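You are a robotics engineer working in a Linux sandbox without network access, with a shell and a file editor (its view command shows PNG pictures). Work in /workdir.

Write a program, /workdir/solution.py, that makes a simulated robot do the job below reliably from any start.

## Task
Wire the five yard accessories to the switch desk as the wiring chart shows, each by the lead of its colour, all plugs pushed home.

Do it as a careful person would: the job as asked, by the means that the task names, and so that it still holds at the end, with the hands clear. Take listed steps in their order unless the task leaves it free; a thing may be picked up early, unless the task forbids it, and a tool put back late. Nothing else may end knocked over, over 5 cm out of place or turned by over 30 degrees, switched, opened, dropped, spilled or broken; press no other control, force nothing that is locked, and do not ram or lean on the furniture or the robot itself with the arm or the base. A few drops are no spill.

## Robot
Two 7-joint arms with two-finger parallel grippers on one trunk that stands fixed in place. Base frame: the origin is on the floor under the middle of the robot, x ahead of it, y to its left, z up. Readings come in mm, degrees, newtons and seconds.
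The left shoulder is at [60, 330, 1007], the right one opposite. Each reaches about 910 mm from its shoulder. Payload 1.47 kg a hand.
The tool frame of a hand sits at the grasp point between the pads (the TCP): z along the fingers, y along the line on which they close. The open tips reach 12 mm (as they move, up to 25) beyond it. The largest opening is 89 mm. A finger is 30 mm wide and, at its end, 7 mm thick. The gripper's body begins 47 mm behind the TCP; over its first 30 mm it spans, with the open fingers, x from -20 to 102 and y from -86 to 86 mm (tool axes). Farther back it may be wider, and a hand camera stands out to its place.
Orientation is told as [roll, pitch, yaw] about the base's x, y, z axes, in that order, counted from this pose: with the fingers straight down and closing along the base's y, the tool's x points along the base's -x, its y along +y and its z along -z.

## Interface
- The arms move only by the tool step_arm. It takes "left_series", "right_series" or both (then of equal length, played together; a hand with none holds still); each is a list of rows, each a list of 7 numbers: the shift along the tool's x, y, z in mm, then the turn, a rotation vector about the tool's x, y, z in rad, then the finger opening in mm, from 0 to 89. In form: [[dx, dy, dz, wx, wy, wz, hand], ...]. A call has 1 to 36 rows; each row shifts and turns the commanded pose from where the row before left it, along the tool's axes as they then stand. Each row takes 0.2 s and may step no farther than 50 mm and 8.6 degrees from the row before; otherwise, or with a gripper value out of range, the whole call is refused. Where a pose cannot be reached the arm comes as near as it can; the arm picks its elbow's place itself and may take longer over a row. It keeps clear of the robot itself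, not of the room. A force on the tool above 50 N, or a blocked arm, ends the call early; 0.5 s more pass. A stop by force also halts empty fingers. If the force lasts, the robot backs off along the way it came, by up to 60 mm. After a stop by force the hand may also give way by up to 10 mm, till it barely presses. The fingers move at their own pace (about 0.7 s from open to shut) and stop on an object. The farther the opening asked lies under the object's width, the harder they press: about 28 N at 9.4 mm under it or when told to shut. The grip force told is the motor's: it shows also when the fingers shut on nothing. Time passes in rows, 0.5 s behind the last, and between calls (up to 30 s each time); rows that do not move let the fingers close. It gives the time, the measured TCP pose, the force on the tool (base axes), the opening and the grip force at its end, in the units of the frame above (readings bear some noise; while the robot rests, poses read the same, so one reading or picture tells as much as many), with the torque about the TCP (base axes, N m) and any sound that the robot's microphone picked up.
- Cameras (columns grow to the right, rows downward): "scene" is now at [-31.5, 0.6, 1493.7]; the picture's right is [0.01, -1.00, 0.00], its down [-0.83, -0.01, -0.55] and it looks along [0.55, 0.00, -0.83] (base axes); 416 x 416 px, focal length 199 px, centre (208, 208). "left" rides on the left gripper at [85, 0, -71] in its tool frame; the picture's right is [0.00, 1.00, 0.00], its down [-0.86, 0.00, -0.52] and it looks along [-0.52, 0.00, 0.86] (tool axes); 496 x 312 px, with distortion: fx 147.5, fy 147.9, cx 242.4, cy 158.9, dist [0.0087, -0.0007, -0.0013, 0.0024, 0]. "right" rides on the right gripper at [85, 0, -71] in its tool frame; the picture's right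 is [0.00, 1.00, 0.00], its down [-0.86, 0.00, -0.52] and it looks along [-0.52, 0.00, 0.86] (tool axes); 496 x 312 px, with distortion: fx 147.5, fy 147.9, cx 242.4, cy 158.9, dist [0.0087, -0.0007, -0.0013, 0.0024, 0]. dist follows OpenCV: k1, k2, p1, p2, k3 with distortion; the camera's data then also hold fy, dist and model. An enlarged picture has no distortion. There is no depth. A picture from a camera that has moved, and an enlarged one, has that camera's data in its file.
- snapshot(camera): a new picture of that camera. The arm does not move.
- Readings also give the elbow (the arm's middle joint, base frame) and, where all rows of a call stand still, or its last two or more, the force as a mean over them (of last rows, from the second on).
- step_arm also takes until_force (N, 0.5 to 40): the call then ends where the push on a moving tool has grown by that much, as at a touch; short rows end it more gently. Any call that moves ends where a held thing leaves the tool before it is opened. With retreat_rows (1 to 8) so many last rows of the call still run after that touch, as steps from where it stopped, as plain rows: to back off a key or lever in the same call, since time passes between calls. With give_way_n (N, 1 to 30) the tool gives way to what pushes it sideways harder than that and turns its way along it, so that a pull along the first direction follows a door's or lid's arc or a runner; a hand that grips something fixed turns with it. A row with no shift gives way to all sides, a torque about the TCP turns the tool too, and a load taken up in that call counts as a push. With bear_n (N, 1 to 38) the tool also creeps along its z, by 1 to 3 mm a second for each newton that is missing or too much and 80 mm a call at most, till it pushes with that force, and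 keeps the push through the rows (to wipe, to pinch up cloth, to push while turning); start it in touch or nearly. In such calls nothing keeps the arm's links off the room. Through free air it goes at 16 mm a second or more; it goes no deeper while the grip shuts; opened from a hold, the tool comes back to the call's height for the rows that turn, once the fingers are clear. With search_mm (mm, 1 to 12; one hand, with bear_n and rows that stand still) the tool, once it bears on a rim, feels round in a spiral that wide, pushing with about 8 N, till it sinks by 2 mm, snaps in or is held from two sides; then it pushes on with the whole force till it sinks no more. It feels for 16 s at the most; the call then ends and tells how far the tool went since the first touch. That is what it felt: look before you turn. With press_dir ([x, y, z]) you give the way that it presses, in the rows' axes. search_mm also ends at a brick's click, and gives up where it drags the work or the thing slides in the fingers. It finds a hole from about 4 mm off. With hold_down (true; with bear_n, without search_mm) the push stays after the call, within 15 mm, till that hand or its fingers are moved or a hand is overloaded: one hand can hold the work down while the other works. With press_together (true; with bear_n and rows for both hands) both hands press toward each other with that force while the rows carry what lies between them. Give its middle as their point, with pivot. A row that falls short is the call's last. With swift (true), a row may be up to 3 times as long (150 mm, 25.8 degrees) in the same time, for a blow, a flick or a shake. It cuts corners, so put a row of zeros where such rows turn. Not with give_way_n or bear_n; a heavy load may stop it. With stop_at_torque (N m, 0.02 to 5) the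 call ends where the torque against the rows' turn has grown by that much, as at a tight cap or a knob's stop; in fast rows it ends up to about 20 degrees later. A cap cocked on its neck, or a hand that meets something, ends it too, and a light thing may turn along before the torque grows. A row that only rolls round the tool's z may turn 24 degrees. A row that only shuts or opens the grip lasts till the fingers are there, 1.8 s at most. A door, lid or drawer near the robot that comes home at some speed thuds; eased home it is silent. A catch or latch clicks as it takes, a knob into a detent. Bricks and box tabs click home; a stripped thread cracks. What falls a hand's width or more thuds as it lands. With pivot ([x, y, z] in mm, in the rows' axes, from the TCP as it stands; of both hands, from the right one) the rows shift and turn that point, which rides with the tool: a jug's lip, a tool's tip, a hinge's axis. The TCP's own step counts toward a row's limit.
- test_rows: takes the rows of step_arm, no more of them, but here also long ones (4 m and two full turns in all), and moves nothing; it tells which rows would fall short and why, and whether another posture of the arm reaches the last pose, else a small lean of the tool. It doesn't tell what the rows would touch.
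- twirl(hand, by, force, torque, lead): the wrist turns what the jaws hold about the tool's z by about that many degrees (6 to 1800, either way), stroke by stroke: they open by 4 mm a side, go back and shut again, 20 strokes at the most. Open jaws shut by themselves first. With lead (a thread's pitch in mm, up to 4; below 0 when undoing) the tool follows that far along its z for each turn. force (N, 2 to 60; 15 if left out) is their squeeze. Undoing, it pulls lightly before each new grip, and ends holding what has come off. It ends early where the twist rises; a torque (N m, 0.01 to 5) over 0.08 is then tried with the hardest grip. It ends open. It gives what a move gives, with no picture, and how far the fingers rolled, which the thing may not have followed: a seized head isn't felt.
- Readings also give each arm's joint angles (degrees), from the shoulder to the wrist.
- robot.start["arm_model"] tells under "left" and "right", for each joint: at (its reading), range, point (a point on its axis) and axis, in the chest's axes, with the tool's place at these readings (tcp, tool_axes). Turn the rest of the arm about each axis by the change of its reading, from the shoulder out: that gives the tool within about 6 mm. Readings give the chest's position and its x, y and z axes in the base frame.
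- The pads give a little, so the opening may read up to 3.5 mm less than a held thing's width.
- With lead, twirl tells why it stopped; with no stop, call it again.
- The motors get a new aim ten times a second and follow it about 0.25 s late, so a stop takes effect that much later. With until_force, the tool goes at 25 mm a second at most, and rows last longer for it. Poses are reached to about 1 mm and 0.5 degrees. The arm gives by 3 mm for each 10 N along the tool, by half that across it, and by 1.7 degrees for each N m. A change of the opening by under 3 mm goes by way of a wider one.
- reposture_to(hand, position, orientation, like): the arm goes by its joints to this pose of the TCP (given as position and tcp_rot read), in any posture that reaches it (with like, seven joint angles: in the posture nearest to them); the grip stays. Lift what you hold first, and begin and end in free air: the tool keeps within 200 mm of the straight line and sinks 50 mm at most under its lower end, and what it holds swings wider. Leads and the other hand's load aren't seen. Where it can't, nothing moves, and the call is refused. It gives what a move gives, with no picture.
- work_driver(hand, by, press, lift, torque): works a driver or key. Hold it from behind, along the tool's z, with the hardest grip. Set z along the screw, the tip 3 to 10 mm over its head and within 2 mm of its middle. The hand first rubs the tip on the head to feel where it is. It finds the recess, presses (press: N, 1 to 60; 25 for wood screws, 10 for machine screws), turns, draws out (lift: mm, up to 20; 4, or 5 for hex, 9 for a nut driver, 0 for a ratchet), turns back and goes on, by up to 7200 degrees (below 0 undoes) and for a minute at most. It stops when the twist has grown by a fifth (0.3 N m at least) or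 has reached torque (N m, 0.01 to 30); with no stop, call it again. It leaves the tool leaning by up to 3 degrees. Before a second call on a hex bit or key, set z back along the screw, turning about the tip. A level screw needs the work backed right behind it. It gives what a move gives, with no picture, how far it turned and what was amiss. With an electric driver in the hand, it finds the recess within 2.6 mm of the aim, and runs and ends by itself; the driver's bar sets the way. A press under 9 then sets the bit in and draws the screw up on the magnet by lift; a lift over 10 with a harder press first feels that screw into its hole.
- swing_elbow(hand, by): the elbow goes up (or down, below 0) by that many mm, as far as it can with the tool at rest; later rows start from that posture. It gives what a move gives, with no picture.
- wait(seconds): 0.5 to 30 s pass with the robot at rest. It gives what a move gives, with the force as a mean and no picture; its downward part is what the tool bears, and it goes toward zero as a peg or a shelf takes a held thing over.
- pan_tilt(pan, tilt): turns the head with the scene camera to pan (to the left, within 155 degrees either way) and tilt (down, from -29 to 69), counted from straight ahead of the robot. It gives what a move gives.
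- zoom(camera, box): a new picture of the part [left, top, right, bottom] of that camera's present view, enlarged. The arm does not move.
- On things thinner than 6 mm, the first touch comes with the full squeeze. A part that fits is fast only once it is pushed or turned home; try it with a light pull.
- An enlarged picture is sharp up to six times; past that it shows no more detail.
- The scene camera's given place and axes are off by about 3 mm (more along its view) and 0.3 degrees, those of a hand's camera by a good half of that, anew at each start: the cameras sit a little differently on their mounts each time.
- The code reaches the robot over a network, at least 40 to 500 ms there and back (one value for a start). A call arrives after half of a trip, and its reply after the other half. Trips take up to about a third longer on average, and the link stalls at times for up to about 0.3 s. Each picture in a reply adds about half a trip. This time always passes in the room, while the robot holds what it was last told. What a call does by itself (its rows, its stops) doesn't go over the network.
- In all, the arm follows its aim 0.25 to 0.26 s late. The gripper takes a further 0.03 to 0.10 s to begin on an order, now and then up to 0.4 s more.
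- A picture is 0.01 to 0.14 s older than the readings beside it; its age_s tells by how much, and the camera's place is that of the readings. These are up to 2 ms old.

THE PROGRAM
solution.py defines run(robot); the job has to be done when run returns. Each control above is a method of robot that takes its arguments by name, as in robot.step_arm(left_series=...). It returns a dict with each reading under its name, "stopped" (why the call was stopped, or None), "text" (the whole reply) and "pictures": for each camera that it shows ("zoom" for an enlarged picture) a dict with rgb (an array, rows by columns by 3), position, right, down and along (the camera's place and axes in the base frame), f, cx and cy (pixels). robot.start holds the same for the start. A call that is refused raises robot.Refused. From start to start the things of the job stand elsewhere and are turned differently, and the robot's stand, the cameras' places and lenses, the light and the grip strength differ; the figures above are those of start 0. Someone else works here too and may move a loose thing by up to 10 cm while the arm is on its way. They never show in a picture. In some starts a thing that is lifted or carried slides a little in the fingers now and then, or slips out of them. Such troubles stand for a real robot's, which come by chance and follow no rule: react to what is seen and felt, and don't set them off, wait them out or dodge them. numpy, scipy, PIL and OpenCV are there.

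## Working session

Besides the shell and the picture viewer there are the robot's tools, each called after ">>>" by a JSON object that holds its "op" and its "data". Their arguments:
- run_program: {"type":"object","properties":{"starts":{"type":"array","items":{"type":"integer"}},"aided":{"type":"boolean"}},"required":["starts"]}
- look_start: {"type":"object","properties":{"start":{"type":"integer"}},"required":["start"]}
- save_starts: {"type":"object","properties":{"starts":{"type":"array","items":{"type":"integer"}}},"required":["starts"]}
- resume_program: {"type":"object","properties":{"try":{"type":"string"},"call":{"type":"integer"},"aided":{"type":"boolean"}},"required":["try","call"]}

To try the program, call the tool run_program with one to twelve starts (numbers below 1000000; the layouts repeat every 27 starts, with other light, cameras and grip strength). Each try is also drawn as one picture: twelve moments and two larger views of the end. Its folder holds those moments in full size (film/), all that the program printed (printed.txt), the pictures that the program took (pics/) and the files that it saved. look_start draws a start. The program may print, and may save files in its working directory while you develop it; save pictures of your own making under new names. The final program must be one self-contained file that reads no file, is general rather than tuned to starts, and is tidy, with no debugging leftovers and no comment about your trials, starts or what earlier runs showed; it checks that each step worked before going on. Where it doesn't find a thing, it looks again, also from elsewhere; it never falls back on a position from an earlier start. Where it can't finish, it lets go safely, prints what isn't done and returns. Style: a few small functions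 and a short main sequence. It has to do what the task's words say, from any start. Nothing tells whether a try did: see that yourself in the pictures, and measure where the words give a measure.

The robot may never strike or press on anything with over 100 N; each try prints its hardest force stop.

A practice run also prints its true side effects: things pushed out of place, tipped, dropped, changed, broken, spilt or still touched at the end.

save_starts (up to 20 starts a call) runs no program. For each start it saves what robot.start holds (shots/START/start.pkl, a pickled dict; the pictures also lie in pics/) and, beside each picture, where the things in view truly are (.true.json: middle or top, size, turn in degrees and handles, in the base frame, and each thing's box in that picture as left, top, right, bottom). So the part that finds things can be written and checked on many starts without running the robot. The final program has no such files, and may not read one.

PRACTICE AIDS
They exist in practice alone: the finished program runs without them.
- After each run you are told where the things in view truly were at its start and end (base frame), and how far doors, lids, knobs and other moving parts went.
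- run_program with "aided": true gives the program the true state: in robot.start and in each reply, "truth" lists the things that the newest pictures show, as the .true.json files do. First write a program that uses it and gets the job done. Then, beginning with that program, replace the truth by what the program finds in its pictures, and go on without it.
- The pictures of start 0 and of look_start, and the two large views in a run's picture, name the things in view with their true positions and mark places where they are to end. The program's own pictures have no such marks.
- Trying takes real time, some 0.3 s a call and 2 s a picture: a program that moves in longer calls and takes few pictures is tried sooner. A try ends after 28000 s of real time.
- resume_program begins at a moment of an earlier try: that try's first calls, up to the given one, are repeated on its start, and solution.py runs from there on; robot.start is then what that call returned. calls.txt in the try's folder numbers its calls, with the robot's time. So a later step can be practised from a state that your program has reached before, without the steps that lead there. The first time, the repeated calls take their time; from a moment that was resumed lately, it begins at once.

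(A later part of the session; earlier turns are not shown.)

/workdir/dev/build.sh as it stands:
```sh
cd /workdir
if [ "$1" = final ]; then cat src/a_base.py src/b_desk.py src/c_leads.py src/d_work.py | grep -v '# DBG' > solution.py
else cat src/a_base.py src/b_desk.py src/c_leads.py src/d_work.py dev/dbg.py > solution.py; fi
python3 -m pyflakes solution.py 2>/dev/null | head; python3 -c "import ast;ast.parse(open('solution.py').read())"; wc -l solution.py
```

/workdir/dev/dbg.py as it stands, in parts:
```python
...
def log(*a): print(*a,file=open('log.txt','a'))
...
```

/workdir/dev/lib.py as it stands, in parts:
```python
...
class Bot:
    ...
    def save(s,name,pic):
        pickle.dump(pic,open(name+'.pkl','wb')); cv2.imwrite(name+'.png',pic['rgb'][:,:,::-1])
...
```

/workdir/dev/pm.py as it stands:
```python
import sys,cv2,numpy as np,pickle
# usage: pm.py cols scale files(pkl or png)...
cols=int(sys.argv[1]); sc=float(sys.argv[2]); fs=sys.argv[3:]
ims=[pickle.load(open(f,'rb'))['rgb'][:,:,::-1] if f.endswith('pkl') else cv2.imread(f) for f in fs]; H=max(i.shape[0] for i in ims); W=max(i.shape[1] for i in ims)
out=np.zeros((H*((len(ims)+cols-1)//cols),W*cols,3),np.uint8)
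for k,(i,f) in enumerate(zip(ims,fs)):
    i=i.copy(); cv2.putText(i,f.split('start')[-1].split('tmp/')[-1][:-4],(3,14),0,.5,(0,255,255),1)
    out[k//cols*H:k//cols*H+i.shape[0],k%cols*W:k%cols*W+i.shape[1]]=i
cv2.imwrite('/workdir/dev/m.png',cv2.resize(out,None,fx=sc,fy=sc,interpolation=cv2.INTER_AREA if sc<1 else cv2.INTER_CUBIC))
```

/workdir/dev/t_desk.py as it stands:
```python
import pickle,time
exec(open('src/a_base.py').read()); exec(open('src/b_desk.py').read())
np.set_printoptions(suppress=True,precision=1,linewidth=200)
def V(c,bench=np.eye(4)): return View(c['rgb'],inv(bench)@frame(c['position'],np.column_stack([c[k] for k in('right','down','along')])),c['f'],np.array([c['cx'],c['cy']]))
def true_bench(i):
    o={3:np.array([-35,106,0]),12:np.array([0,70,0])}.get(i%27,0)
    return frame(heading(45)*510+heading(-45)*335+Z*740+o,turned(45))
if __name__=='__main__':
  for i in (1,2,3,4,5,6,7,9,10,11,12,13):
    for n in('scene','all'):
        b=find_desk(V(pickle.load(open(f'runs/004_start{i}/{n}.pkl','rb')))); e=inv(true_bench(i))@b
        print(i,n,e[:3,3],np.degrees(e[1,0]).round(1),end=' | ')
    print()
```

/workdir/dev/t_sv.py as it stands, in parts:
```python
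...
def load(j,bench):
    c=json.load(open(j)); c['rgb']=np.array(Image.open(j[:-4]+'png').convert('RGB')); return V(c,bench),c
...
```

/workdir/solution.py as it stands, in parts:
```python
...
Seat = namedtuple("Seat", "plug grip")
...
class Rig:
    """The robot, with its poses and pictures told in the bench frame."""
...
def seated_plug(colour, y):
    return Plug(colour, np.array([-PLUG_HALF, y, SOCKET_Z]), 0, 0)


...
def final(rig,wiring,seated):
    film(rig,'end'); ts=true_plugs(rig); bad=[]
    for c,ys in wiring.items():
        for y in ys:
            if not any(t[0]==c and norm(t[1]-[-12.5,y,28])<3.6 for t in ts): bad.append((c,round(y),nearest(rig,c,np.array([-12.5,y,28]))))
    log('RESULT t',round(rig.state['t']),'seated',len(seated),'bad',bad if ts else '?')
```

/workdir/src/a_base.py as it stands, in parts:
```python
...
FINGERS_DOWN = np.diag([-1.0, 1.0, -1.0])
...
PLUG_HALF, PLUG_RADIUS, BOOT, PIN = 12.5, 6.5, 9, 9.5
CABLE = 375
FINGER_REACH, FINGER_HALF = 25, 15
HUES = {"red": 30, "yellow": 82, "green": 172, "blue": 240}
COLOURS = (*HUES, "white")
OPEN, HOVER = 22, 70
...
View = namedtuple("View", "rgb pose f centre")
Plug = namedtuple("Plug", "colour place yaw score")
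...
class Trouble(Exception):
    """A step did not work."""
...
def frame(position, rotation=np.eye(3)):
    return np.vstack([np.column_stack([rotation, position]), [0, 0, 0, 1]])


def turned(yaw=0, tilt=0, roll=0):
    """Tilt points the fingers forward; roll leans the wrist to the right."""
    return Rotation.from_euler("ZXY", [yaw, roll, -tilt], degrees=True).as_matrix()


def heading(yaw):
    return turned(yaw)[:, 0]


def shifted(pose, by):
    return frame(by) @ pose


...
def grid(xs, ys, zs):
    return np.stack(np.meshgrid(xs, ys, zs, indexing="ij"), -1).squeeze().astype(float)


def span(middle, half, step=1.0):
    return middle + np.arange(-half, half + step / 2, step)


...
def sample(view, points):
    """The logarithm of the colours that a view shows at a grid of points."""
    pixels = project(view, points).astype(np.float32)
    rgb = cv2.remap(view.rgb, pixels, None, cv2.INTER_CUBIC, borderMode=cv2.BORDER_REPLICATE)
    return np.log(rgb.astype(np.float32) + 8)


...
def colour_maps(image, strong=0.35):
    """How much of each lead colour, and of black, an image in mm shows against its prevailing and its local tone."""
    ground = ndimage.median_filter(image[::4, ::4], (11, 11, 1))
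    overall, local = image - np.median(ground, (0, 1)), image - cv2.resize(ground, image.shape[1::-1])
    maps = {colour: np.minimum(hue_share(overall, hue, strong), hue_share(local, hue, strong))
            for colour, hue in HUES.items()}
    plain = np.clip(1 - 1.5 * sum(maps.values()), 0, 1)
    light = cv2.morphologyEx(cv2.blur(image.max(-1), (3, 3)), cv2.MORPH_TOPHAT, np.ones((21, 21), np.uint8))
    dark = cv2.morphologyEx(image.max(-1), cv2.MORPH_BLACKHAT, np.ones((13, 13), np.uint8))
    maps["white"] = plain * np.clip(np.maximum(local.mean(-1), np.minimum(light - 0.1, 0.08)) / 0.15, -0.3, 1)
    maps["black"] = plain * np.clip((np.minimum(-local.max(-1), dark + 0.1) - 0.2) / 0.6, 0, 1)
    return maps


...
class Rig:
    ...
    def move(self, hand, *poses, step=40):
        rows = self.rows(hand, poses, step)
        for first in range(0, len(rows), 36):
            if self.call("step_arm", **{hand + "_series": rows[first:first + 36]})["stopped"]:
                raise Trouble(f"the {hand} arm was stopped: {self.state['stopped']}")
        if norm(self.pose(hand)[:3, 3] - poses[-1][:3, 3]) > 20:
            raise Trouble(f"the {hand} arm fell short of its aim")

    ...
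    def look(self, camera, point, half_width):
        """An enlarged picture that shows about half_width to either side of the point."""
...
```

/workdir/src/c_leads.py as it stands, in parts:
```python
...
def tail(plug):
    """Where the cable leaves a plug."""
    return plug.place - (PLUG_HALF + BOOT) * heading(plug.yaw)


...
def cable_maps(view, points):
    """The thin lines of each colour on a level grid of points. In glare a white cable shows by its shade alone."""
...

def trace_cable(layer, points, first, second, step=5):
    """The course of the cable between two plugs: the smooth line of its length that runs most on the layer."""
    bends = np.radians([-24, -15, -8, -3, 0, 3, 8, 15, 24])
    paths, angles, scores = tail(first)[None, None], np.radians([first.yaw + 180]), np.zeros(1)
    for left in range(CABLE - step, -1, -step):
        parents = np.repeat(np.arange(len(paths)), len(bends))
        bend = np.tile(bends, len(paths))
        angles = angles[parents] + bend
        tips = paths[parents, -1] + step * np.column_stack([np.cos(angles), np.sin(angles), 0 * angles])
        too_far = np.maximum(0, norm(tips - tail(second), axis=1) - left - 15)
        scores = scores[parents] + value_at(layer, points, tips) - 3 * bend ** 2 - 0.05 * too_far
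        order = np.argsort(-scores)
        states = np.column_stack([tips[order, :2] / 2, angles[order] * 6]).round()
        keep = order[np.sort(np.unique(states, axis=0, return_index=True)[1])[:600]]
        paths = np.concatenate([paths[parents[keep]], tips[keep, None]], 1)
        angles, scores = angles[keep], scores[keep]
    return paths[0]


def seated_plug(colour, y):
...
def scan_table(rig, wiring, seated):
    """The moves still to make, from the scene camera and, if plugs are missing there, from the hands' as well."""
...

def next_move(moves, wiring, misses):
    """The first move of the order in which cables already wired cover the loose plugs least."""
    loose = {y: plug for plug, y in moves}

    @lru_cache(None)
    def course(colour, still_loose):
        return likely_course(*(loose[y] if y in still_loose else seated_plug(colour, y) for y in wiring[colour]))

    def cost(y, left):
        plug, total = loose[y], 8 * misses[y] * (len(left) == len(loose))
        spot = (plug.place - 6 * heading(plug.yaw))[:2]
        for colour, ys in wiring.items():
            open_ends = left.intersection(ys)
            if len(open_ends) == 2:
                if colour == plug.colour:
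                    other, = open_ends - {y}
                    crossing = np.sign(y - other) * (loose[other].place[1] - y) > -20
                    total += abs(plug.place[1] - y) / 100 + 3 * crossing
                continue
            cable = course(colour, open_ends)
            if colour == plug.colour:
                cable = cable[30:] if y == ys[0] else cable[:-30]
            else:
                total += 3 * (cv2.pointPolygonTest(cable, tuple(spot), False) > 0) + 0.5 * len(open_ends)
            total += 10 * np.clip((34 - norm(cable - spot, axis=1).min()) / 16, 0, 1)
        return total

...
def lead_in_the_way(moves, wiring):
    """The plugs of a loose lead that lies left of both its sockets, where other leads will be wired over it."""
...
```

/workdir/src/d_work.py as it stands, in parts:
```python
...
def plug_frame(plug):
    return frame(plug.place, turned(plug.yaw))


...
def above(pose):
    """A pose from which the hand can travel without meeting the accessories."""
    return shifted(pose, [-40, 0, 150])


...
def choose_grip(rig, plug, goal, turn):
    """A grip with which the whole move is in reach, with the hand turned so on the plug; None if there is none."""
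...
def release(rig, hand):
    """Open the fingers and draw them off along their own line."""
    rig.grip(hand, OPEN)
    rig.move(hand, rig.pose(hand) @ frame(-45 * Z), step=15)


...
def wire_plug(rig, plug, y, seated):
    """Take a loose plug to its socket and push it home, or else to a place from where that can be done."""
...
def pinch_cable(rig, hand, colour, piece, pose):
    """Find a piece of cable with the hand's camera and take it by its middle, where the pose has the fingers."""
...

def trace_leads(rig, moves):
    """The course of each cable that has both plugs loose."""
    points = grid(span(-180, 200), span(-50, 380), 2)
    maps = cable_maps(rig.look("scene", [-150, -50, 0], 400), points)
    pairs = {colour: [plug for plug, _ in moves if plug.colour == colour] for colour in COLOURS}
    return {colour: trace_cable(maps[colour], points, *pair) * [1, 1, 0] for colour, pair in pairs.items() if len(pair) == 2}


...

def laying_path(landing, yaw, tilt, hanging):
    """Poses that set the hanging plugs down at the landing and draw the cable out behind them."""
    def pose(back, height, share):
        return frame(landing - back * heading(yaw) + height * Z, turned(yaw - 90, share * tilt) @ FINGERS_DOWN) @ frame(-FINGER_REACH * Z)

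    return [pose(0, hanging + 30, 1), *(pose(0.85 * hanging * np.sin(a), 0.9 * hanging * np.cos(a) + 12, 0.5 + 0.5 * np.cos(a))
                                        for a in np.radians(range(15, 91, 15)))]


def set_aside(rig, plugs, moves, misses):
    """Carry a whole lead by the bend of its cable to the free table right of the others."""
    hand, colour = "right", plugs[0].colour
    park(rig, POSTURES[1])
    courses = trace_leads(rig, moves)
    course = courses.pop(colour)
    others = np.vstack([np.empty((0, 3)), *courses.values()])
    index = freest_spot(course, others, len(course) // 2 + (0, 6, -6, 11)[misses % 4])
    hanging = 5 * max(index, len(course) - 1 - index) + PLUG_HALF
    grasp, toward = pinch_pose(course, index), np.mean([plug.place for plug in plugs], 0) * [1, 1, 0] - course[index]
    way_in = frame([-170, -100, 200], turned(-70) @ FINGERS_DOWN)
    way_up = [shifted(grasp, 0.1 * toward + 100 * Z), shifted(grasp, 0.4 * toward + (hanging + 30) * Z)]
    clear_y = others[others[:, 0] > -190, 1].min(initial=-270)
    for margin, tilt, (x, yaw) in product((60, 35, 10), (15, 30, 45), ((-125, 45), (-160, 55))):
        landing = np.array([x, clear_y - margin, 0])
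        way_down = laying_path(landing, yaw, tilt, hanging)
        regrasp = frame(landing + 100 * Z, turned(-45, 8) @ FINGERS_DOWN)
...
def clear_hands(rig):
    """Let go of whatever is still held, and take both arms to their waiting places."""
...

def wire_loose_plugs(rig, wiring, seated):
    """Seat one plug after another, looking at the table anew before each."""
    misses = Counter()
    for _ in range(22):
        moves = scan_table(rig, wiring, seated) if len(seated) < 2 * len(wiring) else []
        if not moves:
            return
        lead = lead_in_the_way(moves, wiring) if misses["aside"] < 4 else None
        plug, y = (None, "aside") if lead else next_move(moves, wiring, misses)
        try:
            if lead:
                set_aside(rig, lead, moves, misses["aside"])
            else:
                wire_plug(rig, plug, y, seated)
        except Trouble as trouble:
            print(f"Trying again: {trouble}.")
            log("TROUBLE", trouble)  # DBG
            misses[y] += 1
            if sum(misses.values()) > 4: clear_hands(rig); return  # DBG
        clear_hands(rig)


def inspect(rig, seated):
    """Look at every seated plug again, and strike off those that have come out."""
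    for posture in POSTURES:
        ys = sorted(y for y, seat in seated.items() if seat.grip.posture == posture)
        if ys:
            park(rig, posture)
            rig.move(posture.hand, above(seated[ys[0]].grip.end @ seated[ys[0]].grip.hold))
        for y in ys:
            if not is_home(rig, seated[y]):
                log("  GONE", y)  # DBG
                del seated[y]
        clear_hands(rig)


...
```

View /workdir/dev/m.png

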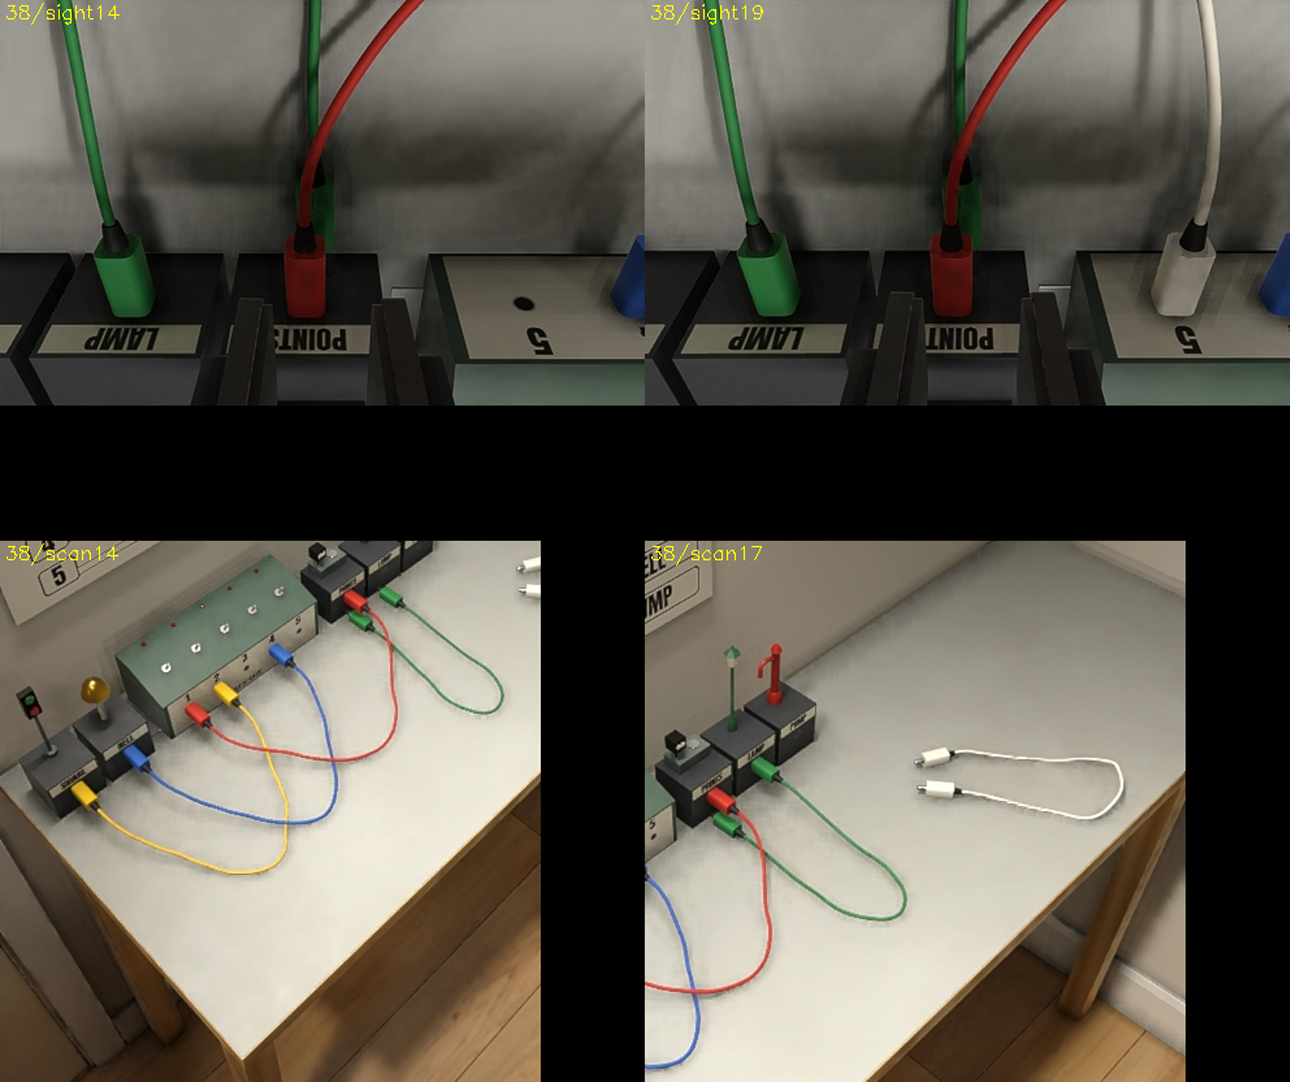

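```bash
cd /workdir && cat dev/t_det.py; cat > /tmp/g.py <<'P'
import pickle,sys
for f in 'a_base b_desk c_leads'.split(): exec(open(f'src/{f}.py').read())
from PIL import Image
o=[]
for f in ('runs/026_start38/scan03.pkl','runs/026_start38/scan15.pkl','runs/025_start37/scan03.pkl'):
    p=pickle.load(open(f,'rb')); v=View(p['rgb'],p['pose'],p['f'],p['centre']); pts=grid(span(-150,180),span(-290,230),6.5)
    im=sample(v,pts); m=colour_maps(im); sl=np.s_[230:,200:420]
    g=im-np.median(im,(0,1)); 
    for t in p['truth']:
        if t[0]=='green':
            c=(t[1]-pts[0,0])[:2].round().astype(int); r,gg,b=g[c[0]-4:c[0]+4,c[1]-2:c[1]+3].mean((0,1)); ch=(r-gg)/2**.5+1j*(r+gg-2*b)/6**.5; print(f,t[1].round(),abs(ch).round(2),(np.degrees(np.angle(ch))%360).round())
    o.append(np.hstack([np.clip(np.exp(im[sl])-8,0,255),*[np.repeat(m[k][sl][...,None],3,-1)*255 for k in('green','black')]]))
Image.fromarray(np.vstack(o).astype(np.uint8)).resize((1320,786)).save('dev/m.png')
P
python3 /tmp/g.py
```

```text
import glob,sys,json
from multiprocessing import Pool
__name__='x'; exec(open('dev/t_desk.py').read()); exec(open('src/c_leads.py').read())
def LV(f):
    p=pickle.load(open(f,'rb')); return View(p['rgb'],p['pose'],p['f'],p['centre']),p
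def sight(f):
    v,p=LV(f); g=Plug(*p['plug']); T=[t for t in p['truth'] if t[0]==g.colour and norm(t[1]-g.place)<16]
    if not T: return None
    t=T[0]; fs=find_plugs(v,grid(span(g.place[0],70),span(g.place[1],70),g.place[2]),[g.colour],span(g.yaw,30,3))
    s=next((q for q in fs if norm(q.place-g.place)<22),None)
    if s is None: return f,g.colour,0,99,99,0
    return f,g.colour,s.score,norm((s.place-t[1])[:2]),abs((s.yaw-t[2]+90)%180-90),max([q.score for q in fs if all(norm(q.place-u[1])>25 for u in p['truth'] if u[0]==g.colour)]+[0])
def scan(f):
    v,p=LV(f); y=p['y']; T=p['truth']
    if not T or v.pose[2,3]<500: return []
    sd={i:Seat(Plug(t[0],t[1],0,0),None) for i,t in enumerate(T) if t[1][2]>22}
    fs=[q for q in loose_plugs(v,grid(span(-150,180),span(y,230),PLUG_RADIUS),COLOURS,range(-180,180,10),sd) if abs(q.place[1]-y)<200]; o=[]; used=[]
    for t in T:
        if t[1][2]<22 and abs(t[1][1]-y)<210:
            c=[q for q in fs if q.colour==t[0] and norm((q.place-t[1])[:2])<10][:1]; used+=[id(q) for q in c]
            if abs(t[1][1]-y)<190: o.append((f,t[0],1,c[0].score if c else 0,abs((c[0].yaw-t[2]+90)%180-90) if c else 0,t[1].round()))
    return o+[(f,q.colour,0,q.score,0,q.place) for q in fs if id(q) not in used]
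import multiprocessing as mp
def pmap(fn,xs):
    global FN; FN=fn
    import concurrent.futures as cf
    with cf.ThreadPoolExecutor(4) as ex: return list(ex.map(fn,xs))
pat=sys.argv[2:] 
if 'h' in sys.argv[1]:
    R=[r for r in pmap(sight,[f for q in pat for f in sorted(glob.glob(f'runs/{q}*/sight*.pkl'))]) if r]
    for c in COLOURS:
        r=[x for x in R if x[1]==c]; a=np.array([x[2:] for x in r])
        if len(r): print(c,len(r),'score',np.percentile(a[:,0],[0,10,50]).round(2).tolist(),'err',np.percentile(a[:,1],[50,90,100]).round(1).tolist(),'yaw',np.percentile(a[:,2],[50,100]).round().tolist(),'false',a[:,3].max().round(2),[x[0][5:-4].replace('_start','_') for x in r if x[2]<.8 or x[3]>4][:4])
if 's' in sys.argv[1]:
    step=int(''.join(c for c in sys.argv[1] if c.isdigit()) or 1)
    R=sum(pmap(scan,[f for q in pat for f in sorted(glob.glob(f'runs/{q}*/scan*.pkl'))][::step]),[])
    for c in COLOURS:
        t=sorted([x for x in R if x[1]==c and x[2]],key=lambda x:x[3]); f=sorted([x for x in R if x[1]==c and not x[2]],key=lambda x:-x[3])
        print(c,len(t),'true',[(x[0][5:-4].replace('_start','_'),round(float(x[3]),2)) for x in t[:2]],round(t[len(t)//2][3],2),'yaw',round(max(x[4] for x in t)),'false',[(x[0][5:-4].replace('_start','_'),round(float(x[3]),2),x[5][:2].tolist()) for x in f[:2]])
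runs/026_start38/scan03.pkl [ -23. -149.    5.] 0.51 172.0
runs/026_start38/scan03.pkl [ -22. -201.    5.] 0.52 172.0
runs/026_start38/scan15.pkl [ -23. -149.    5.] 0.53 170.0
runs/026_start38/scan15.pkl [ -22. -201.    5.] 0.52 172.0
runs/025_start37/scan03.pkl [ -38. -242.    6.] 0.56 168.0
runs/025_start37/scan03.pkl [ -34. -294.    6.] 0.57 169.0
```

View /workdir/dev/m.png

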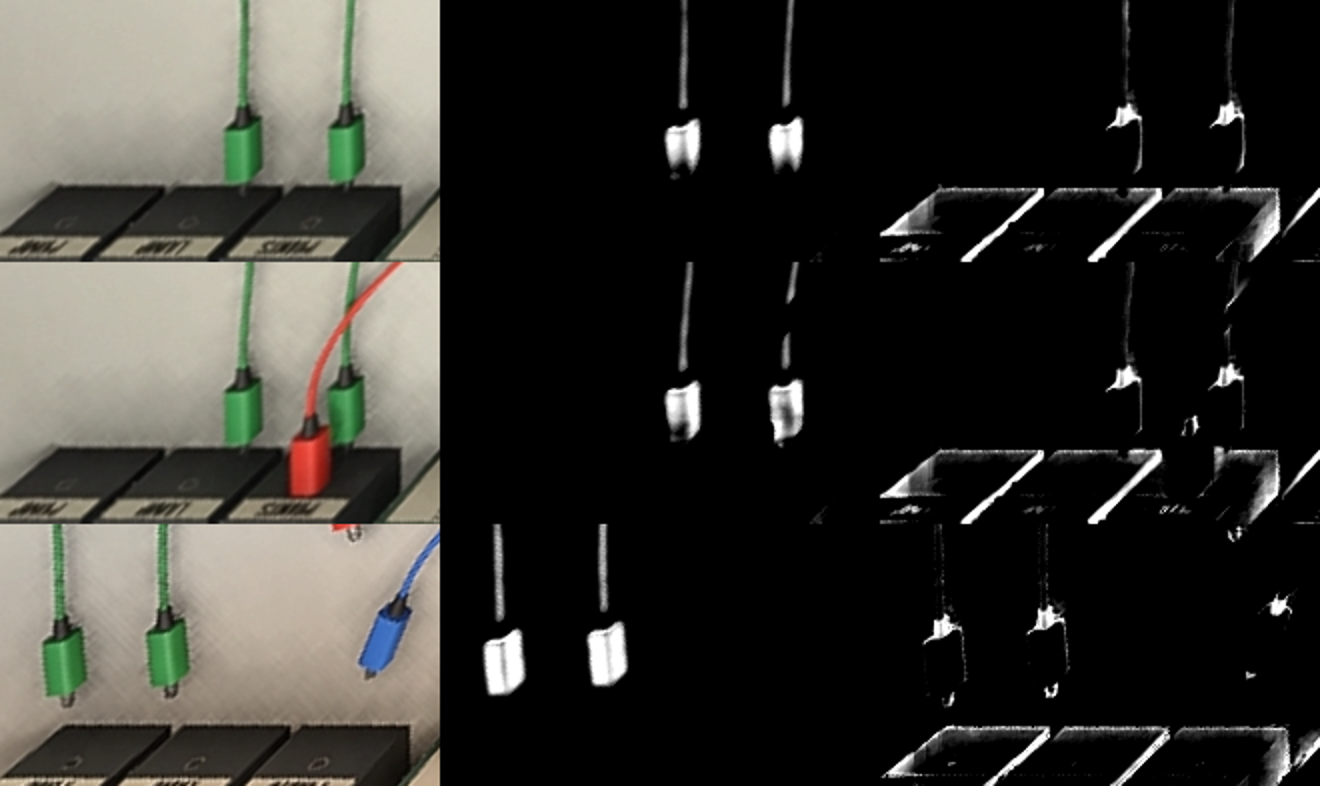

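```bash
cd /workdir && (time python3 dev/t_det.py hs5 022 025 026) 2>&1 | cut -c1-260; python3 - <<'P'
p='src/a_base.py'; s=open(p).read()
s=s.replace('''    ground = ndimage.median_filter(image[::4, ::4], (11, 11, 1))
''','''    grey = image.mean(-1, keepdims=True)
    ground = sum(ndimage.median_filter(part[::4, ::4], (11, 11, 1)) for part in (grey, image - grey))
''')
open(p,'w').write(s)
P
python3 dev/t_det.py hs5 022 025 026 | cut -c1-260
```

```text
red 63 score [1.22, 1.33, 1.44] err [1.9, 3.3, 4.8] yaw [0.0, 3.0] false 0.88 ['022_30/sight10', '025_34/sight10', '025_34/sight24']
yellow 60 score [1.3, 1.38, 1.47] err [1.6, 2.8, 4.1] yaw [0.0, 2.0] false 1.24 ['025_34/sight06']
green 67 score [0.39, 0.78, 1.14] err [1.6, 2.9, 6.2] yaw [0.0, 8.0] false 0.59 ['022_30/sight19', '022_30/sight26', '026_38/sight14', '026_38/sight19']
blue 61 score [0.93, 1.11, 1.39] err [1.6, 2.7, 3.7] yaw [0.0, 2.0] false 1.15 []
white 64 score [1.08, 1.32, 1.4] err [1.3, 3.3, 5.7] yaw [0.0, 3.0] false 0.98 ['026_38/sight18', '026_38/sight31']
red 24 true [('025_34/scan07', 0.0), ('022_32/scan08', 0.92)] 1.27 yaw 5 false [('025_34/scan07', 1.25, [-39.0, -138.0]), ('025_37/scan03', 0.55, [-159.0, -110.0])]
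yellow 11 true [('025_34/scan02', 1.16), ('022_33/scan06', 1.17)] 1.26 yaw 5 false [('025_35/scan20', 0.53, [-15.0, 105.0]), ('022_32/scan18', 0.53, [-12.0, 112.0])]
green 37 true [('022_32/scan03', 0.0), ('022_32/scan03', 0.0)] 1.05 yaw 8 false [('022_32/scan13', 1.04, [-103.0, -264.0]), ('022_32/scan03', 1.02, [-103.0, -264.0])]
blue 18 true [('025_37/scan03', 1.16), ('022_32/scan03', 1.19)] 1.29 yaw 5 false [('025_35/scan20', 0.53, [-15.0, 105.0]), ('022_32/scan18', 0.53, [-12.0, 112.0])]
white 43 true [('022_30/scan05', 0.0), ('022_30/scan15', 0.0)] 1.37 yaw 9 false [('022_30/scan05', 1.64, [-145.0, -309.0]), ('022_30/scan15', 1.64, [-145.0, -309.0])]

real	2m9.654s
user	4m12.214s
sys	0m3.673s
red 63 score [1.33, 1.38, 1.48] err [2.3, 3.6, 4.6] yaw [0.0, 2.0] false 0.94 ['022_30/sight10', '025_34/sight24']
yellow 60 score [1.31, 1.41, 1.48] err [1.7, 3.0, 4.1] yaw [0.0, 2.0] false 1.23 ['025_34/sight06']
green 67 score [0.39, 1.19, 1.3] err [1.6, 3.2, 6.9] yaw [0.0, 8.0] false 0.59 ['026_38/sight14', '026_38/sight19', '026_38/sight20', '026_38/sight21']
blue 61 score [1.31, 1.36, 1.47] err [1.7, 3.0, 4.2] yaw [0.0, 2.0] false 1.26 ['026_38/sight07']
white 64 score [1.08, 1.32, 1.4] err [1.3, 3.3, 5.7] yaw [0.0, 3.0] false 0.97 ['026_38/sight18', '026_38/sight31']
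red 24 true [('025_34/scan07', 0.0), ('022_30/scan05', 1.13)] 1.27 yaw 5 false [('025_34/scan07', 1.25, [-39.0, -138.0]), ('025_37/scan03', 0.53, [-146.0, -160.0])]
yellow 11 true [('022_33/scan06', 1.18), ('026_40/scan02', 1.22)] 1.25 yaw 5 false [('022_32/scan18', 0.53, [-12.0, 112.0]), ('025_35/scan20', 0.52, [-15.0, 105.0])]
green 37 true [('022_32/scan03', 0.0), ('022_32/scan03', 0.0)] 1.06 yaw 8 false [('022_32/scan13', 1.07, [-103.0, -264.0]), ('022_32/scan03', 1.06, [-103.0, -264.0])]
blue 18 true [('025_37/scan03', 1.15), ('022_32/scan03', 1.2)] 1.29 yaw 5 false [('022_32/scan18', 0.53, [-12.0, 112.0]), ('025_35/scan20', 0.52, [-15.0, 105.0])]
white 43 true [('022_30/scan05', 0.0), ('022_30/scan15', 0.0)] 1.37 yaw 9 false [('022_30/scan05', 1.64, [-145.0, -309.0]), ('022_30/scan15', 1.64, [-145.0, -309.0])]
```

```bash
cd /workdir && python3 - <<'P'
p='src/c_leads.py'; s=open(p).read()
s=s.replace('''def trace_cable(layer, points, first, second, step=5):
    """The course of the cable between two plugs: the smooth line of its length that runs most on the layer."""
    bends = np.radians([-24, -15, -8, -3, 0, 3, 8, 15, 24])
    paths, angles, scores = tail(first)[None, None], np.radians([first.yaw + 180]), np.zeros(1)
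    for left in range(CABLE - step, -1, -step):
''','''def trace_cable(layer, points, first, second=None, step=5):
    """The course of a plug's cable, to the second if that is given: the smooth line that runs most on the layer."""
    bends = np.radians([-24, -15, -8, -3, 0, 3, 8, 15, 24])
    paths, angles, scores = tail(first)[None, None], np.radians([first.yaw + 180]), np.zeros(1)
    for left in range(CABLE - step, -1, -step):
''')
s=s.replace('''        too_far = np.maximum(0, norm(tips - tail(second), axis=1) - left - 15)
''','''        too_far = np.maximum(0, norm(tips - tail(second), axis=1) - left - 15) if second else 0
''')
s=s.replace('''    return paths[0]

''','''    return paths[0] * [1, 1, 0]

''')
s=s.replace('''def next_move(moves, wiring, misses):
    """The first move of the order in which cables already wired cover the loose plugs least."""''','''def next_move(moves, wiring, tries):
    """The first move of the order in which seated plugs and their cables cover the loose plugs least."""''')
s=s.replace('''        plug, total = loose[y], 8 * misses[y] * (len(left) == len(loose))
''','''        plug, total = loose[y], 20 * (tries[y] // 4) * (len(left) == len(loose))
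''')
s=s.replace('''            open_ends = left.intersection(ys)
''','''            open_ends = left.intersection(ys)
            total += 20 * sum(spot[0] > -70 and abs(spot[1] - socket) < 26 for socket in set(ys) - open_ends)
''')
open(p,'w').write(s)

p='src/a_base.py'; s=open(p).read()
s=s.replace('''def shifted(pose, by):''','''def yaw_of(direction):
    return np.degrees(np.arctan2(direction[1], direction[0]))


def shifted(pose, by):''')
open(p,'w').write(s)

p='src/d_work.py'; s=open(p).read()
a=s.index('def trace_leads'); b=s.index('def laying_path')
s=s[:a]+'''def look_at_cables(rig):
    """A grid of points over the table, and the scene camera's map of each cable on it."""
    points = grid(span(-180, 200), span(-50, 380), 2)
    return points, cable_maps(rig.look("scene", [-150, -50, 0], 400), points)


def trace_leads(rig, moves):
    """The course of each cable that has both plugs loose."""
    points, maps = look_at_cables(rig)
    pairs = {colour: [plug for plug, _ in moves if plug.colour == colour] for colour in COLOURS}
    return {colour: trace_cable(maps[colour], points, *pair) for colour, pair in pairs.items() if len(pair) == 2}


def pinch_pose(course, index):
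    yaw = yaw_of(course[index + 2] - course[index - 2]) % 180 - 180
    return frame(course[index - 3:index + 4].mean(0) + FINGER_REACH * Z, turned(yaw) @ FINGERS_DOWN)


def freest_spot(course, others, choice, liking):
    """Of a choice of indices, one near that liked at which the fingers can take a cable without meeting the others."""
    def cost(index):
        pose = pinch_pose(course, index)
        local = abs((others - pose[:3, 3]) @ pose[:3, :3])
        room = np.maximum(local[:, 0] - FINGER_HALF, local[:, 1] - OPEN / 2 - 7).min(initial=99)
        return 5 * max(0, 5 - room) + abs(index - liking)

    return min(choice, key=cost)


def drag_clear(rig, plug):
    """Draw a plug that the fingers do not get at onto open table, by its cable."""
    points, maps = look_at_cables(rig)
    course = trace_cable(maps[plug.colour], points, plug)
    others = points[sum(maps[colour] for colour in HUES if colour != plug.colour) > 0.3]
    index = freest_spot(course, others, range(9, 26), 9)

    def merit(end):
        trailing = end + (5 * index + PLUG_HALF + BOOT) * heading(yaw_of(plug.place - end))
        room = norm(others - trailing, axis=1).min(initial=40)
        return room + min(0, end[0] + 250) + min(0, -60 - trailing[0]) - norm(end - course[index]) / 20

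    end = max((course[index] - far * heading(yaw) for far, yaw in product((45, 70, 95), range(-75, 76, 15))), key=merit)
    start = Plug(plug.colour, course[index], yaw_of(course[index - 2] - course[index + 2]), 0)
    goal = start._replace(place=end, yaw=yaw_of(plug.place - end))
    log("drag", index, start.place, start.yaw, "to", end, goal.yaw, merit(end))  # DBG
    grip = choose_grip(rig, start, goal, 0) or choose_grip(rig, start, goal, 180)
    if not grip:
        raise Trouble(f"the {plug.colour} cable is out of reach")
    hand = grip.posture.hand
    rig.move(hand, above(plug_frame(start) @ grip.hold))
    pinch_cable(rig, hand, plug.colour, course[index - 9:index + 10], plug_frame(start) @ grip.hold)
    rig.move(hand, shifted(rig.pose(hand), 6 * Z), shifted(grip.end @ grip.hold, 8 * Z), step=10)
    release(rig, hand)


'''+s[b:]
s=s.replace('def set_aside(rig, plugs, moves, misses):','def set_aside(rig, plugs, moves, attempt):')
s=s.replace('''    index = freest_spot(course, others, len(course) // 2 + (0, 6, -6, 11)[misses % 4])
''','''    middle = len(course) // 2
    index = freest_spot(course, others, range(middle - 11, middle + 12), middle + (11, 0, 6, -6)[attempt % 4])
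''')
a=s.index('def wire_loose_plugs'); b=s.index('def inspect')
s=s[:a]+'''def wire_loose_plugs(rig, wiring, seated):
    """Seat one plug after another, looking at the table anew before each."""
    tries = Counter()
    for _ in range(24):
        moves = scan_table(rig, wiring, seated) if len(seated) < 2 * len(wiring) else []
        if not moves:
            return
        lead = lead_in_the_way(moves, wiring) if tries["aside"] < 4 else None
        plug, y = (None, "aside") if lead else next_move(moves, wiring, tries)
        tries[y] += 1
        try:
            if lead:
                set_aside(rig, lead, moves, tries[y])
            elif tries[y] % 3:
                wire_plug(rig, plug, y, seated)
            else:
                drag_clear(rig, plug)
        except Trouble as trouble:
            print(f"Trying again: {trouble}.")
            log("TROUBLE", trouble)  # DBG
            if max(tries.values()) > 5: clear_hands(rig); return  # DBG
        clear_hands(rig)


'''+s[b:]
open(p,'w').write(s)
P
bash dev/build.sh; grep -n "zoom" runs/026_start38/calls.txt | sed -n '50,62p' | tr '\n' ';'; awk '$1>=205 && $1<=250' runs/026_start38/moves.txt | cut -c1-70 | tail -22
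```

```text
1051 solution.py
220:220 368.4 s zoom;224:224 379.3 s zoom;227:227 386.1 s zoom;228:228 386.1 s zoom;232:232 394.6 s zoom;241:241 407.4 s zoom;247:247 416.4 s zoom;251:251 422.8 s zoom;252:252 422.9 s zoom;273:273 449.4 s zoom;282:282 460.5 s zoom;288:288 468.3 s zoom;292:292 474.9 s zoom;222 377.9 step_arm left [ -79.1 -144.1  177.9] [-0.   7.9 -0.1] F [ 0.
223 379.2 step_arm left [ -37.3 -146.6  100.3] [-0.   7.9 -0.1] F [ 0.
225 381.4 step_arm left [ -77.6 -146.3  199.8] [-0.1  7.9 -0.2] F [ 0.
226 386.0 step_arm left [-86.5 573.9 352.6] [ 0.1  0.3 -0.1] F [-0.6  
230 392.6 step_arm right [-188.6 -333.6  179.1] [29.8  8.   0. ] F [ 0
231 394.5 step_arm right [-151.5 -334.2  100.5] [29.8  8.1 -0.1] F [ 0
233 395.9 step_arm right [-144.8 -334.6   65.2] [36.6  8.1  0.1] F [0.
234 397.9 step_arm right [-145.4 -334.8   41. ] [36.   8.   0.2] F [-0
235 399.1 step_arm right [-144.5 -334.4   30.3] [36.   7.6 -0.4] F [-0
236 400.2 step_arm right [-144.5 -334.4   30.3] [35.5  7.6 -0.4] F [0.
237 404.3 step_arm right [-68.7 -74.6  77.5] [0.2 8.3 0. ] F [-0.4  0.
238 405.7 step_arm right [-40.6 -76.1  52. ] [0.2 8.  0.3] F [-0.3  0.
239 406.4 step_arm right [-39.  -76.   51.9] [-0.3  7.6  0. ] F [ 0.4 
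240 407.4 step_arm right [-37.  -75.3  51.9] [0.2 8.4 0. ] F [-0.5  0.
242 410.6 step_arm right [-21.  -76.   51.5] [-0.   8.  -0.1] F [-1.9 
243 412.0 step_arm right [-20.9 -76.   51.6] [-0.1  7.8 -0.1] F [-3.  
244 413.4 step_arm right [-20.6 -74.6  51.9] [ 0.4  8.5 -0.1] F [-0.4 
245 415.5 step_arm right [-27.4 -74.3  95.8] [ 0.4  8.5 -0.1] F [ 0.4 
246 416.4 step_arm right [-22.5 -75.8 121.5] [-0.1  7.8 -0.1] F [-1.1 
248 418.0 step_arm right [-63.7 -75.9 200.7] [-0.2  7.9 -0.2] F [-0.1 
249 421.5 step_arm right [-339.5 -400.2  259.3] [29.7  0.   0.4] F [-0
250 422.8 reposture_to right [-339.6 -399.5  259.9] [30.1 -0.2 -0.1] F
```

```bash
cd /workdir && cat > dev/x5.py <<'P'
def test_rig(robot,i):
    robot.start={**robot.start,'pictures':{c:robot.snapshot(camera=c)['pictures'][c] for c in ('left','right','scene')}}
    rig=Rig(robot); o={3:np.array([-35,106,0]),12:np.array([0,70,0])}.get(i%27,0)
    rig.bench=frame(heading(45)*509+heading(-45)*335+Z*740+o,turned(45)); return rig
WIRING=dict(red=[76,-152],yellow=[212,38],green=[0,-212],blue=[152,-38],white=[-76,-272])
def run(robot):
    rig=test_rig(robot,38); seated={y:Seat(seated_plug(c,y),None) for c,ys in WIRING.items() for y in ys if y not in (0,-76,-272)}
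    moves=scan_table(rig,WIRING,seated); plug=[p for p,y in moves if y==0][0]
    drag_clear(rig,plug); clear_hands(rig)
    moves=scan_table(rig,WIRING,seated); plug=[p for p,y in moves if y==0][0]
    wire_plug(rig,plug,0,seated); clear_hands(rig); final(rig,WIRING,seated)
P
cat dev/x5.py >> solution.py
```

```text
(no output)
```

>>> {"op": "resume_program", "data": {"try": "026_start38", "call": 226, "aided": true}}

```text
start 38: the program ran to its end; ended at 447 s after 44 calls; force stops 0; side effects: none; picture: runs/027_start38/film.png
truly, at the start (base frame, mm): red lead middle [517.0, -142.0, 743.0]; red plug middle [582.0, -49.0, 746.0], turned 132.0 degrees; red plug middle [616.0, -88.0, 747.0], turned 132.0 degrees; yellow lead middle [414.0, 33.0, 743.0]; yellow plug middle [450.0, 142.0, 746.0], turned 149.0 degrees; yellow plug middle [494.0, 114.0, 746.0], turned 149.0 degrees; green lead middle [628.0, -96.0, 743.0]; green plug middle [686.0, 2.0, 746.0], turned 136.0 degrees; green plug middle [724.0, -34.0, 746.0], turned 136.0 degrees; blue lead middle [493.0, -54.0, 743.0]; blue plug middle [519.0, 57.0, 746.0], turned 154.0 degrees; blue plug middle [566.0, 34.0, 746.0], turned 154.0 degrees; white lead middle [388.0, 127.0, 743.0]; white plug middle [437.0, 224.0, 746.0], turned 149.0 degrees; white plug middle [482.0, 197.0, 746.0], turned 149.0 degrees; door lever middle [361.0, 519.0, 1021.0], turned to -0.0 degrees (shut 0.0, open 40.0)
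truly, at the end (base frame, mm): red lead middle [548.0, 21.0, 754.0]; red plug middle [535.0, 168.0, 768.0], turned 135.0 degrees; red plug middle [696.0, 7.0, 768.0], turned 135.0 degrees; yellow lead middle [428.0, 130.0, 752.0]; yellow plug middle [439.0, 265.0, 768.0], turned 135.0 degrees; yellow plug middle [562.0, 142.0, 768.0], turned 135.0 degrees; green lead middle [593.0, -28.0, 754.0]; green plug middle [588.0, 115.0, 768.0], turned 135.0 degrees; green plug middle [738.0, -35.0, 768.0], turned 135.0 degrees; blue lead middle [477.0, 83.0, 753.0]; blue plug middle [481.0, 222.0, 768.0], turned 135.0 degrees; blue plug middle [615.0, 88.0, 768.0], turned 135.0 degrees; white lead middle [745.0, -314.0, 746.0]; white plug middle [733.0, -207.0, 746.0], turned 172.0 degrees; white plug middle [778.0, -207.0, 746.0], turned -161.0 degrees; door lever middle [361.0, 519.0, 1021.0], turned to -0.0 degrees (shut 0.0, open 40.0)
truly, parts that move: door lever turns from 0 (shut) to 40 (open) degrees: -0 at the start, -0 to -0 on the way, -0 at the end; door turns from 0 (shut) to 100 (open) degrees: 0 at the start, 0 to 0 on the way, 0 at the end
```

```bash
cd /workdir && cut -c1-220 runs/027_start38/log.txt; python3 dev/pm.py 3 0.85 runs/027_start38/bend00.pkl runs/027_start38/sight00.pkl runs/027_start38/sight01.pkl runs/027_start38/scan02.pkl runs/027_start38/end00.pkl
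```

```text
scan00 t=386 g(-25,-147,0|1.0) w(-139,-328,30|1.4) w(-110,-362,60|1.1)
drag 15 [-121.4 -147.3    0. ] -2.250128532496704 to [-203.7 -194.8    0. ] 14.966487313713934 33.96920595626153
grip right 105 tilt 8 roll 0 turn 0 [-203.7 -194.8    0. ] 14.966487313713934
  bend 0.76 [ 4. -2.  0.]
  pinch [-128.7 -148.8   26.9] 1.9
scan02 t=410 g(-113,-161,10|1.0) w(-139,-328,30|1.4) w(-110,-362,60|1.1)
grip right 105 tilt 8 roll 0 turn 0 [-12.5   0.   28. ] 0
  sight00 off [ 6. -2.  0.] 3 score 1.18 err [ 2.5 -0.9  0.5] 0 tilt 90
  hold [ 0.1 -0.8 -0.4] 12.8
  pre00 [-14.7  -0.4   0.1] [-0.1  8.   0.1] ('green', array([-29.6,  -0.2,  28. ]), np.float64(0.0), 90)
  push [-20.9  -0.1  51.8] True
  push [-20.9  -0.1  51.8] False
  sight01 off [ 4. -1.  0.] 0 score 1.48 err [ 3.4 -1.5  0. ] 0 tilt 90
RESULT t 447 seated 8 bad [('white', -76, ('white', array([-137.1, -329.7,    6. ]), np.float64(37.0), 90)), ('white', -272, ('white', array([-105.2, -361.5,    6. ]), np.float64(64.0), 90))]
```

View /workdir/dev/m.png

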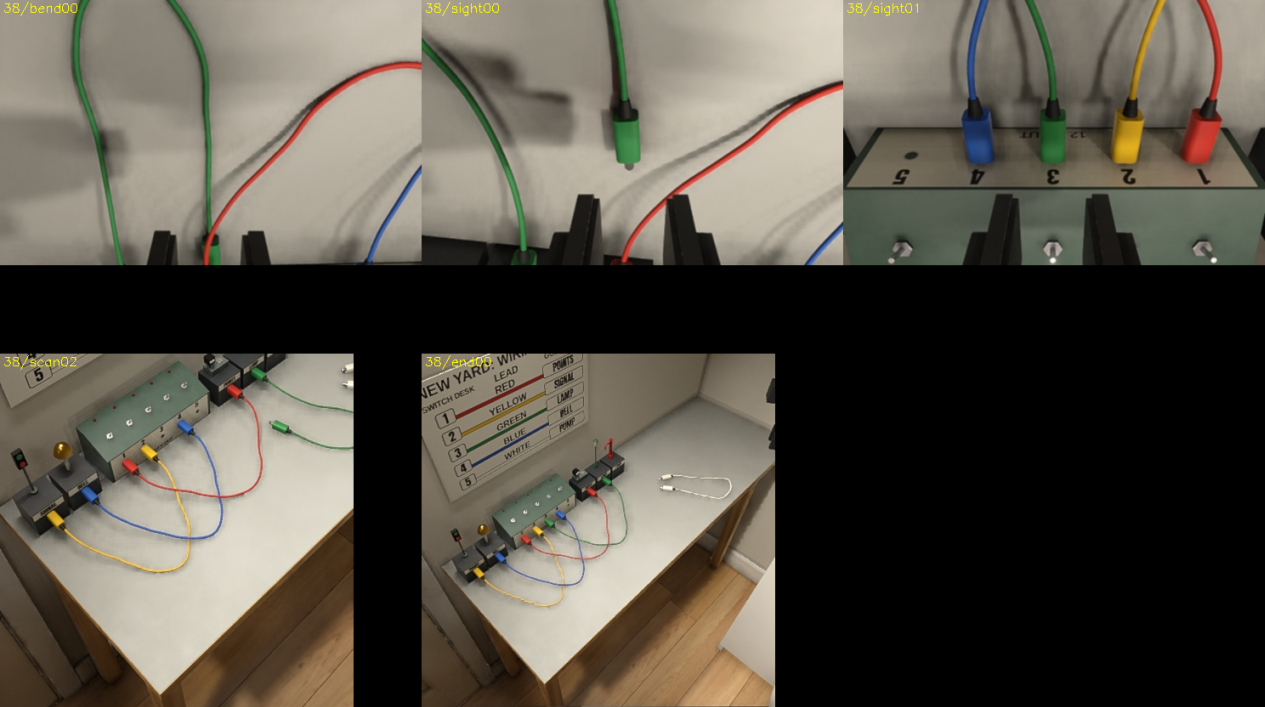

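```bash
cd /workdir && grep -A12 "^scan10" runs/022_start32/log.txt | cut -c1-200; grep -A12 "^scan18" runs/026_start36/log.txt | cut -c1-200; grep -h "  pre" runs/02[256]*/log.txt | python3 -c "
import sys,re,numpy as np
T=np.array([-272,-212,-152,-76,-38,0,38,76,152,212.]); o=[]
for l in sys.stdin:
    m=re.search(r'array\(\[(.*?)\]\), np.float64\((.*?)\), (\d+)',l)
    if m:
        p=[float(x) for x in m[1].split(',')]; o.append([p[0],p[1]-T[abs(T-p[1]).argmin()],p[2]-28,float(m[2]),int(m[3])-90])
o=np.array(o); np.set_printoptions(precision=1,suppress=True); print(len(o)); print(np.percentile(o,[0,5,50,95,100],axis=0))"
```

```text
scan10 t=257 r(-143,38,10|1.2) r(-113,17,30|1.2) g(-111,-213,10|1.0) g(-103,-264,10|1.1) w(-149,-312,30|1.4) w(-103,-353,40|1.3)
plan 28.3 red [-143.    38.     6.5] 10.0 -> 76
grip left -136 tilt 8 roll 0 turn 0 [-12.5  75.7  28. ] 0
  sight08 off [-1. -5.  0.] 6 score 1.39 err [1.2 0.7 0.6] 1 tilt 90
  hold [-0.1  0.2  0.2] 13.5
  pre04 [-14.7  -0.5  -0.2] [0.1 8.2 0. ] ('red', array([-28.3,  75. ,  29.9]), np.float64(-0.22010512525800152), 100)
  push [-30.1  75.2  49.9] False
  push [-30.1  75.5  50. ] False
  search [-20.1  75.6  48.2] stopped in row 3 (left hand): it sank and bears again, or is held from two sides; the commanded pose is now the measured one
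  push [-19.9  75.7  48.3] False
  sight09 off [1. 1. 0.] 0 score 1.51 err [0.6 1.1 1.1] 0 tilt 94
scan12 t=304 r(-102,14,0|1.3) g(-111,-213,10|1.0) g(-103,-264,10|1.0) w(-149,-312,30|1.5) w(-103,-353,40|1.3)
plan 7.9 red [-102.    14.     6.5] 0.0 -> -152
scan18 t=453 w(-233,-366,50|1.2) w(-137,-364,50|1.4)
plan 2.9 white [-233.  -366.     6.5] 50.0 -> -76
grip right 105 tilt 8 roll 0 turn 0 [-12.5 -75.8  28. ] 0
  sight16 off [0. 7. 0.] 3 score 1.40 err [ 1.6  1.9 -1.1] -1 tilt 97
  hold [ 0.1  1.1 -0. ] 13.2
  pre08 [-14.   -0.1  -0.2] [ 0.2  8.  -0.1] ('white', array([-28.3, -76.5,  29.6]), np.float64(0.03857597359878184), 99)
  push [-20.6 -76.8  47.2] True
  push [-20.5 -76.8  47.4] False
  sight17 off [-1. -1.  0.] 0 score 1.34 err [-2.2 -0.4  2.4] -0 tilt 95
  OUT 1.0 [-12.5 -75.8  28. ]
  push [-24.2 -76.5  51.7] False
  push [-24.1 -76.5  51.7] False
  sight18 off [-1. -1.  0.] 0 score 1.33 err [-2.2 -0.4  1.4] -0 tilt 94
99
[[-30.7  -1.7  -2.5  -0.2  -2. ]
 [-29.9  -1.2  -1.5  -0.2  -1. ]
 [-28.3  -0.2  -0.2  -0.1   0. ]
 [-26.7   1.4   0.9   0.9   2. ]
 [-20.5   2.    1.9   1.8  10. ]]
```

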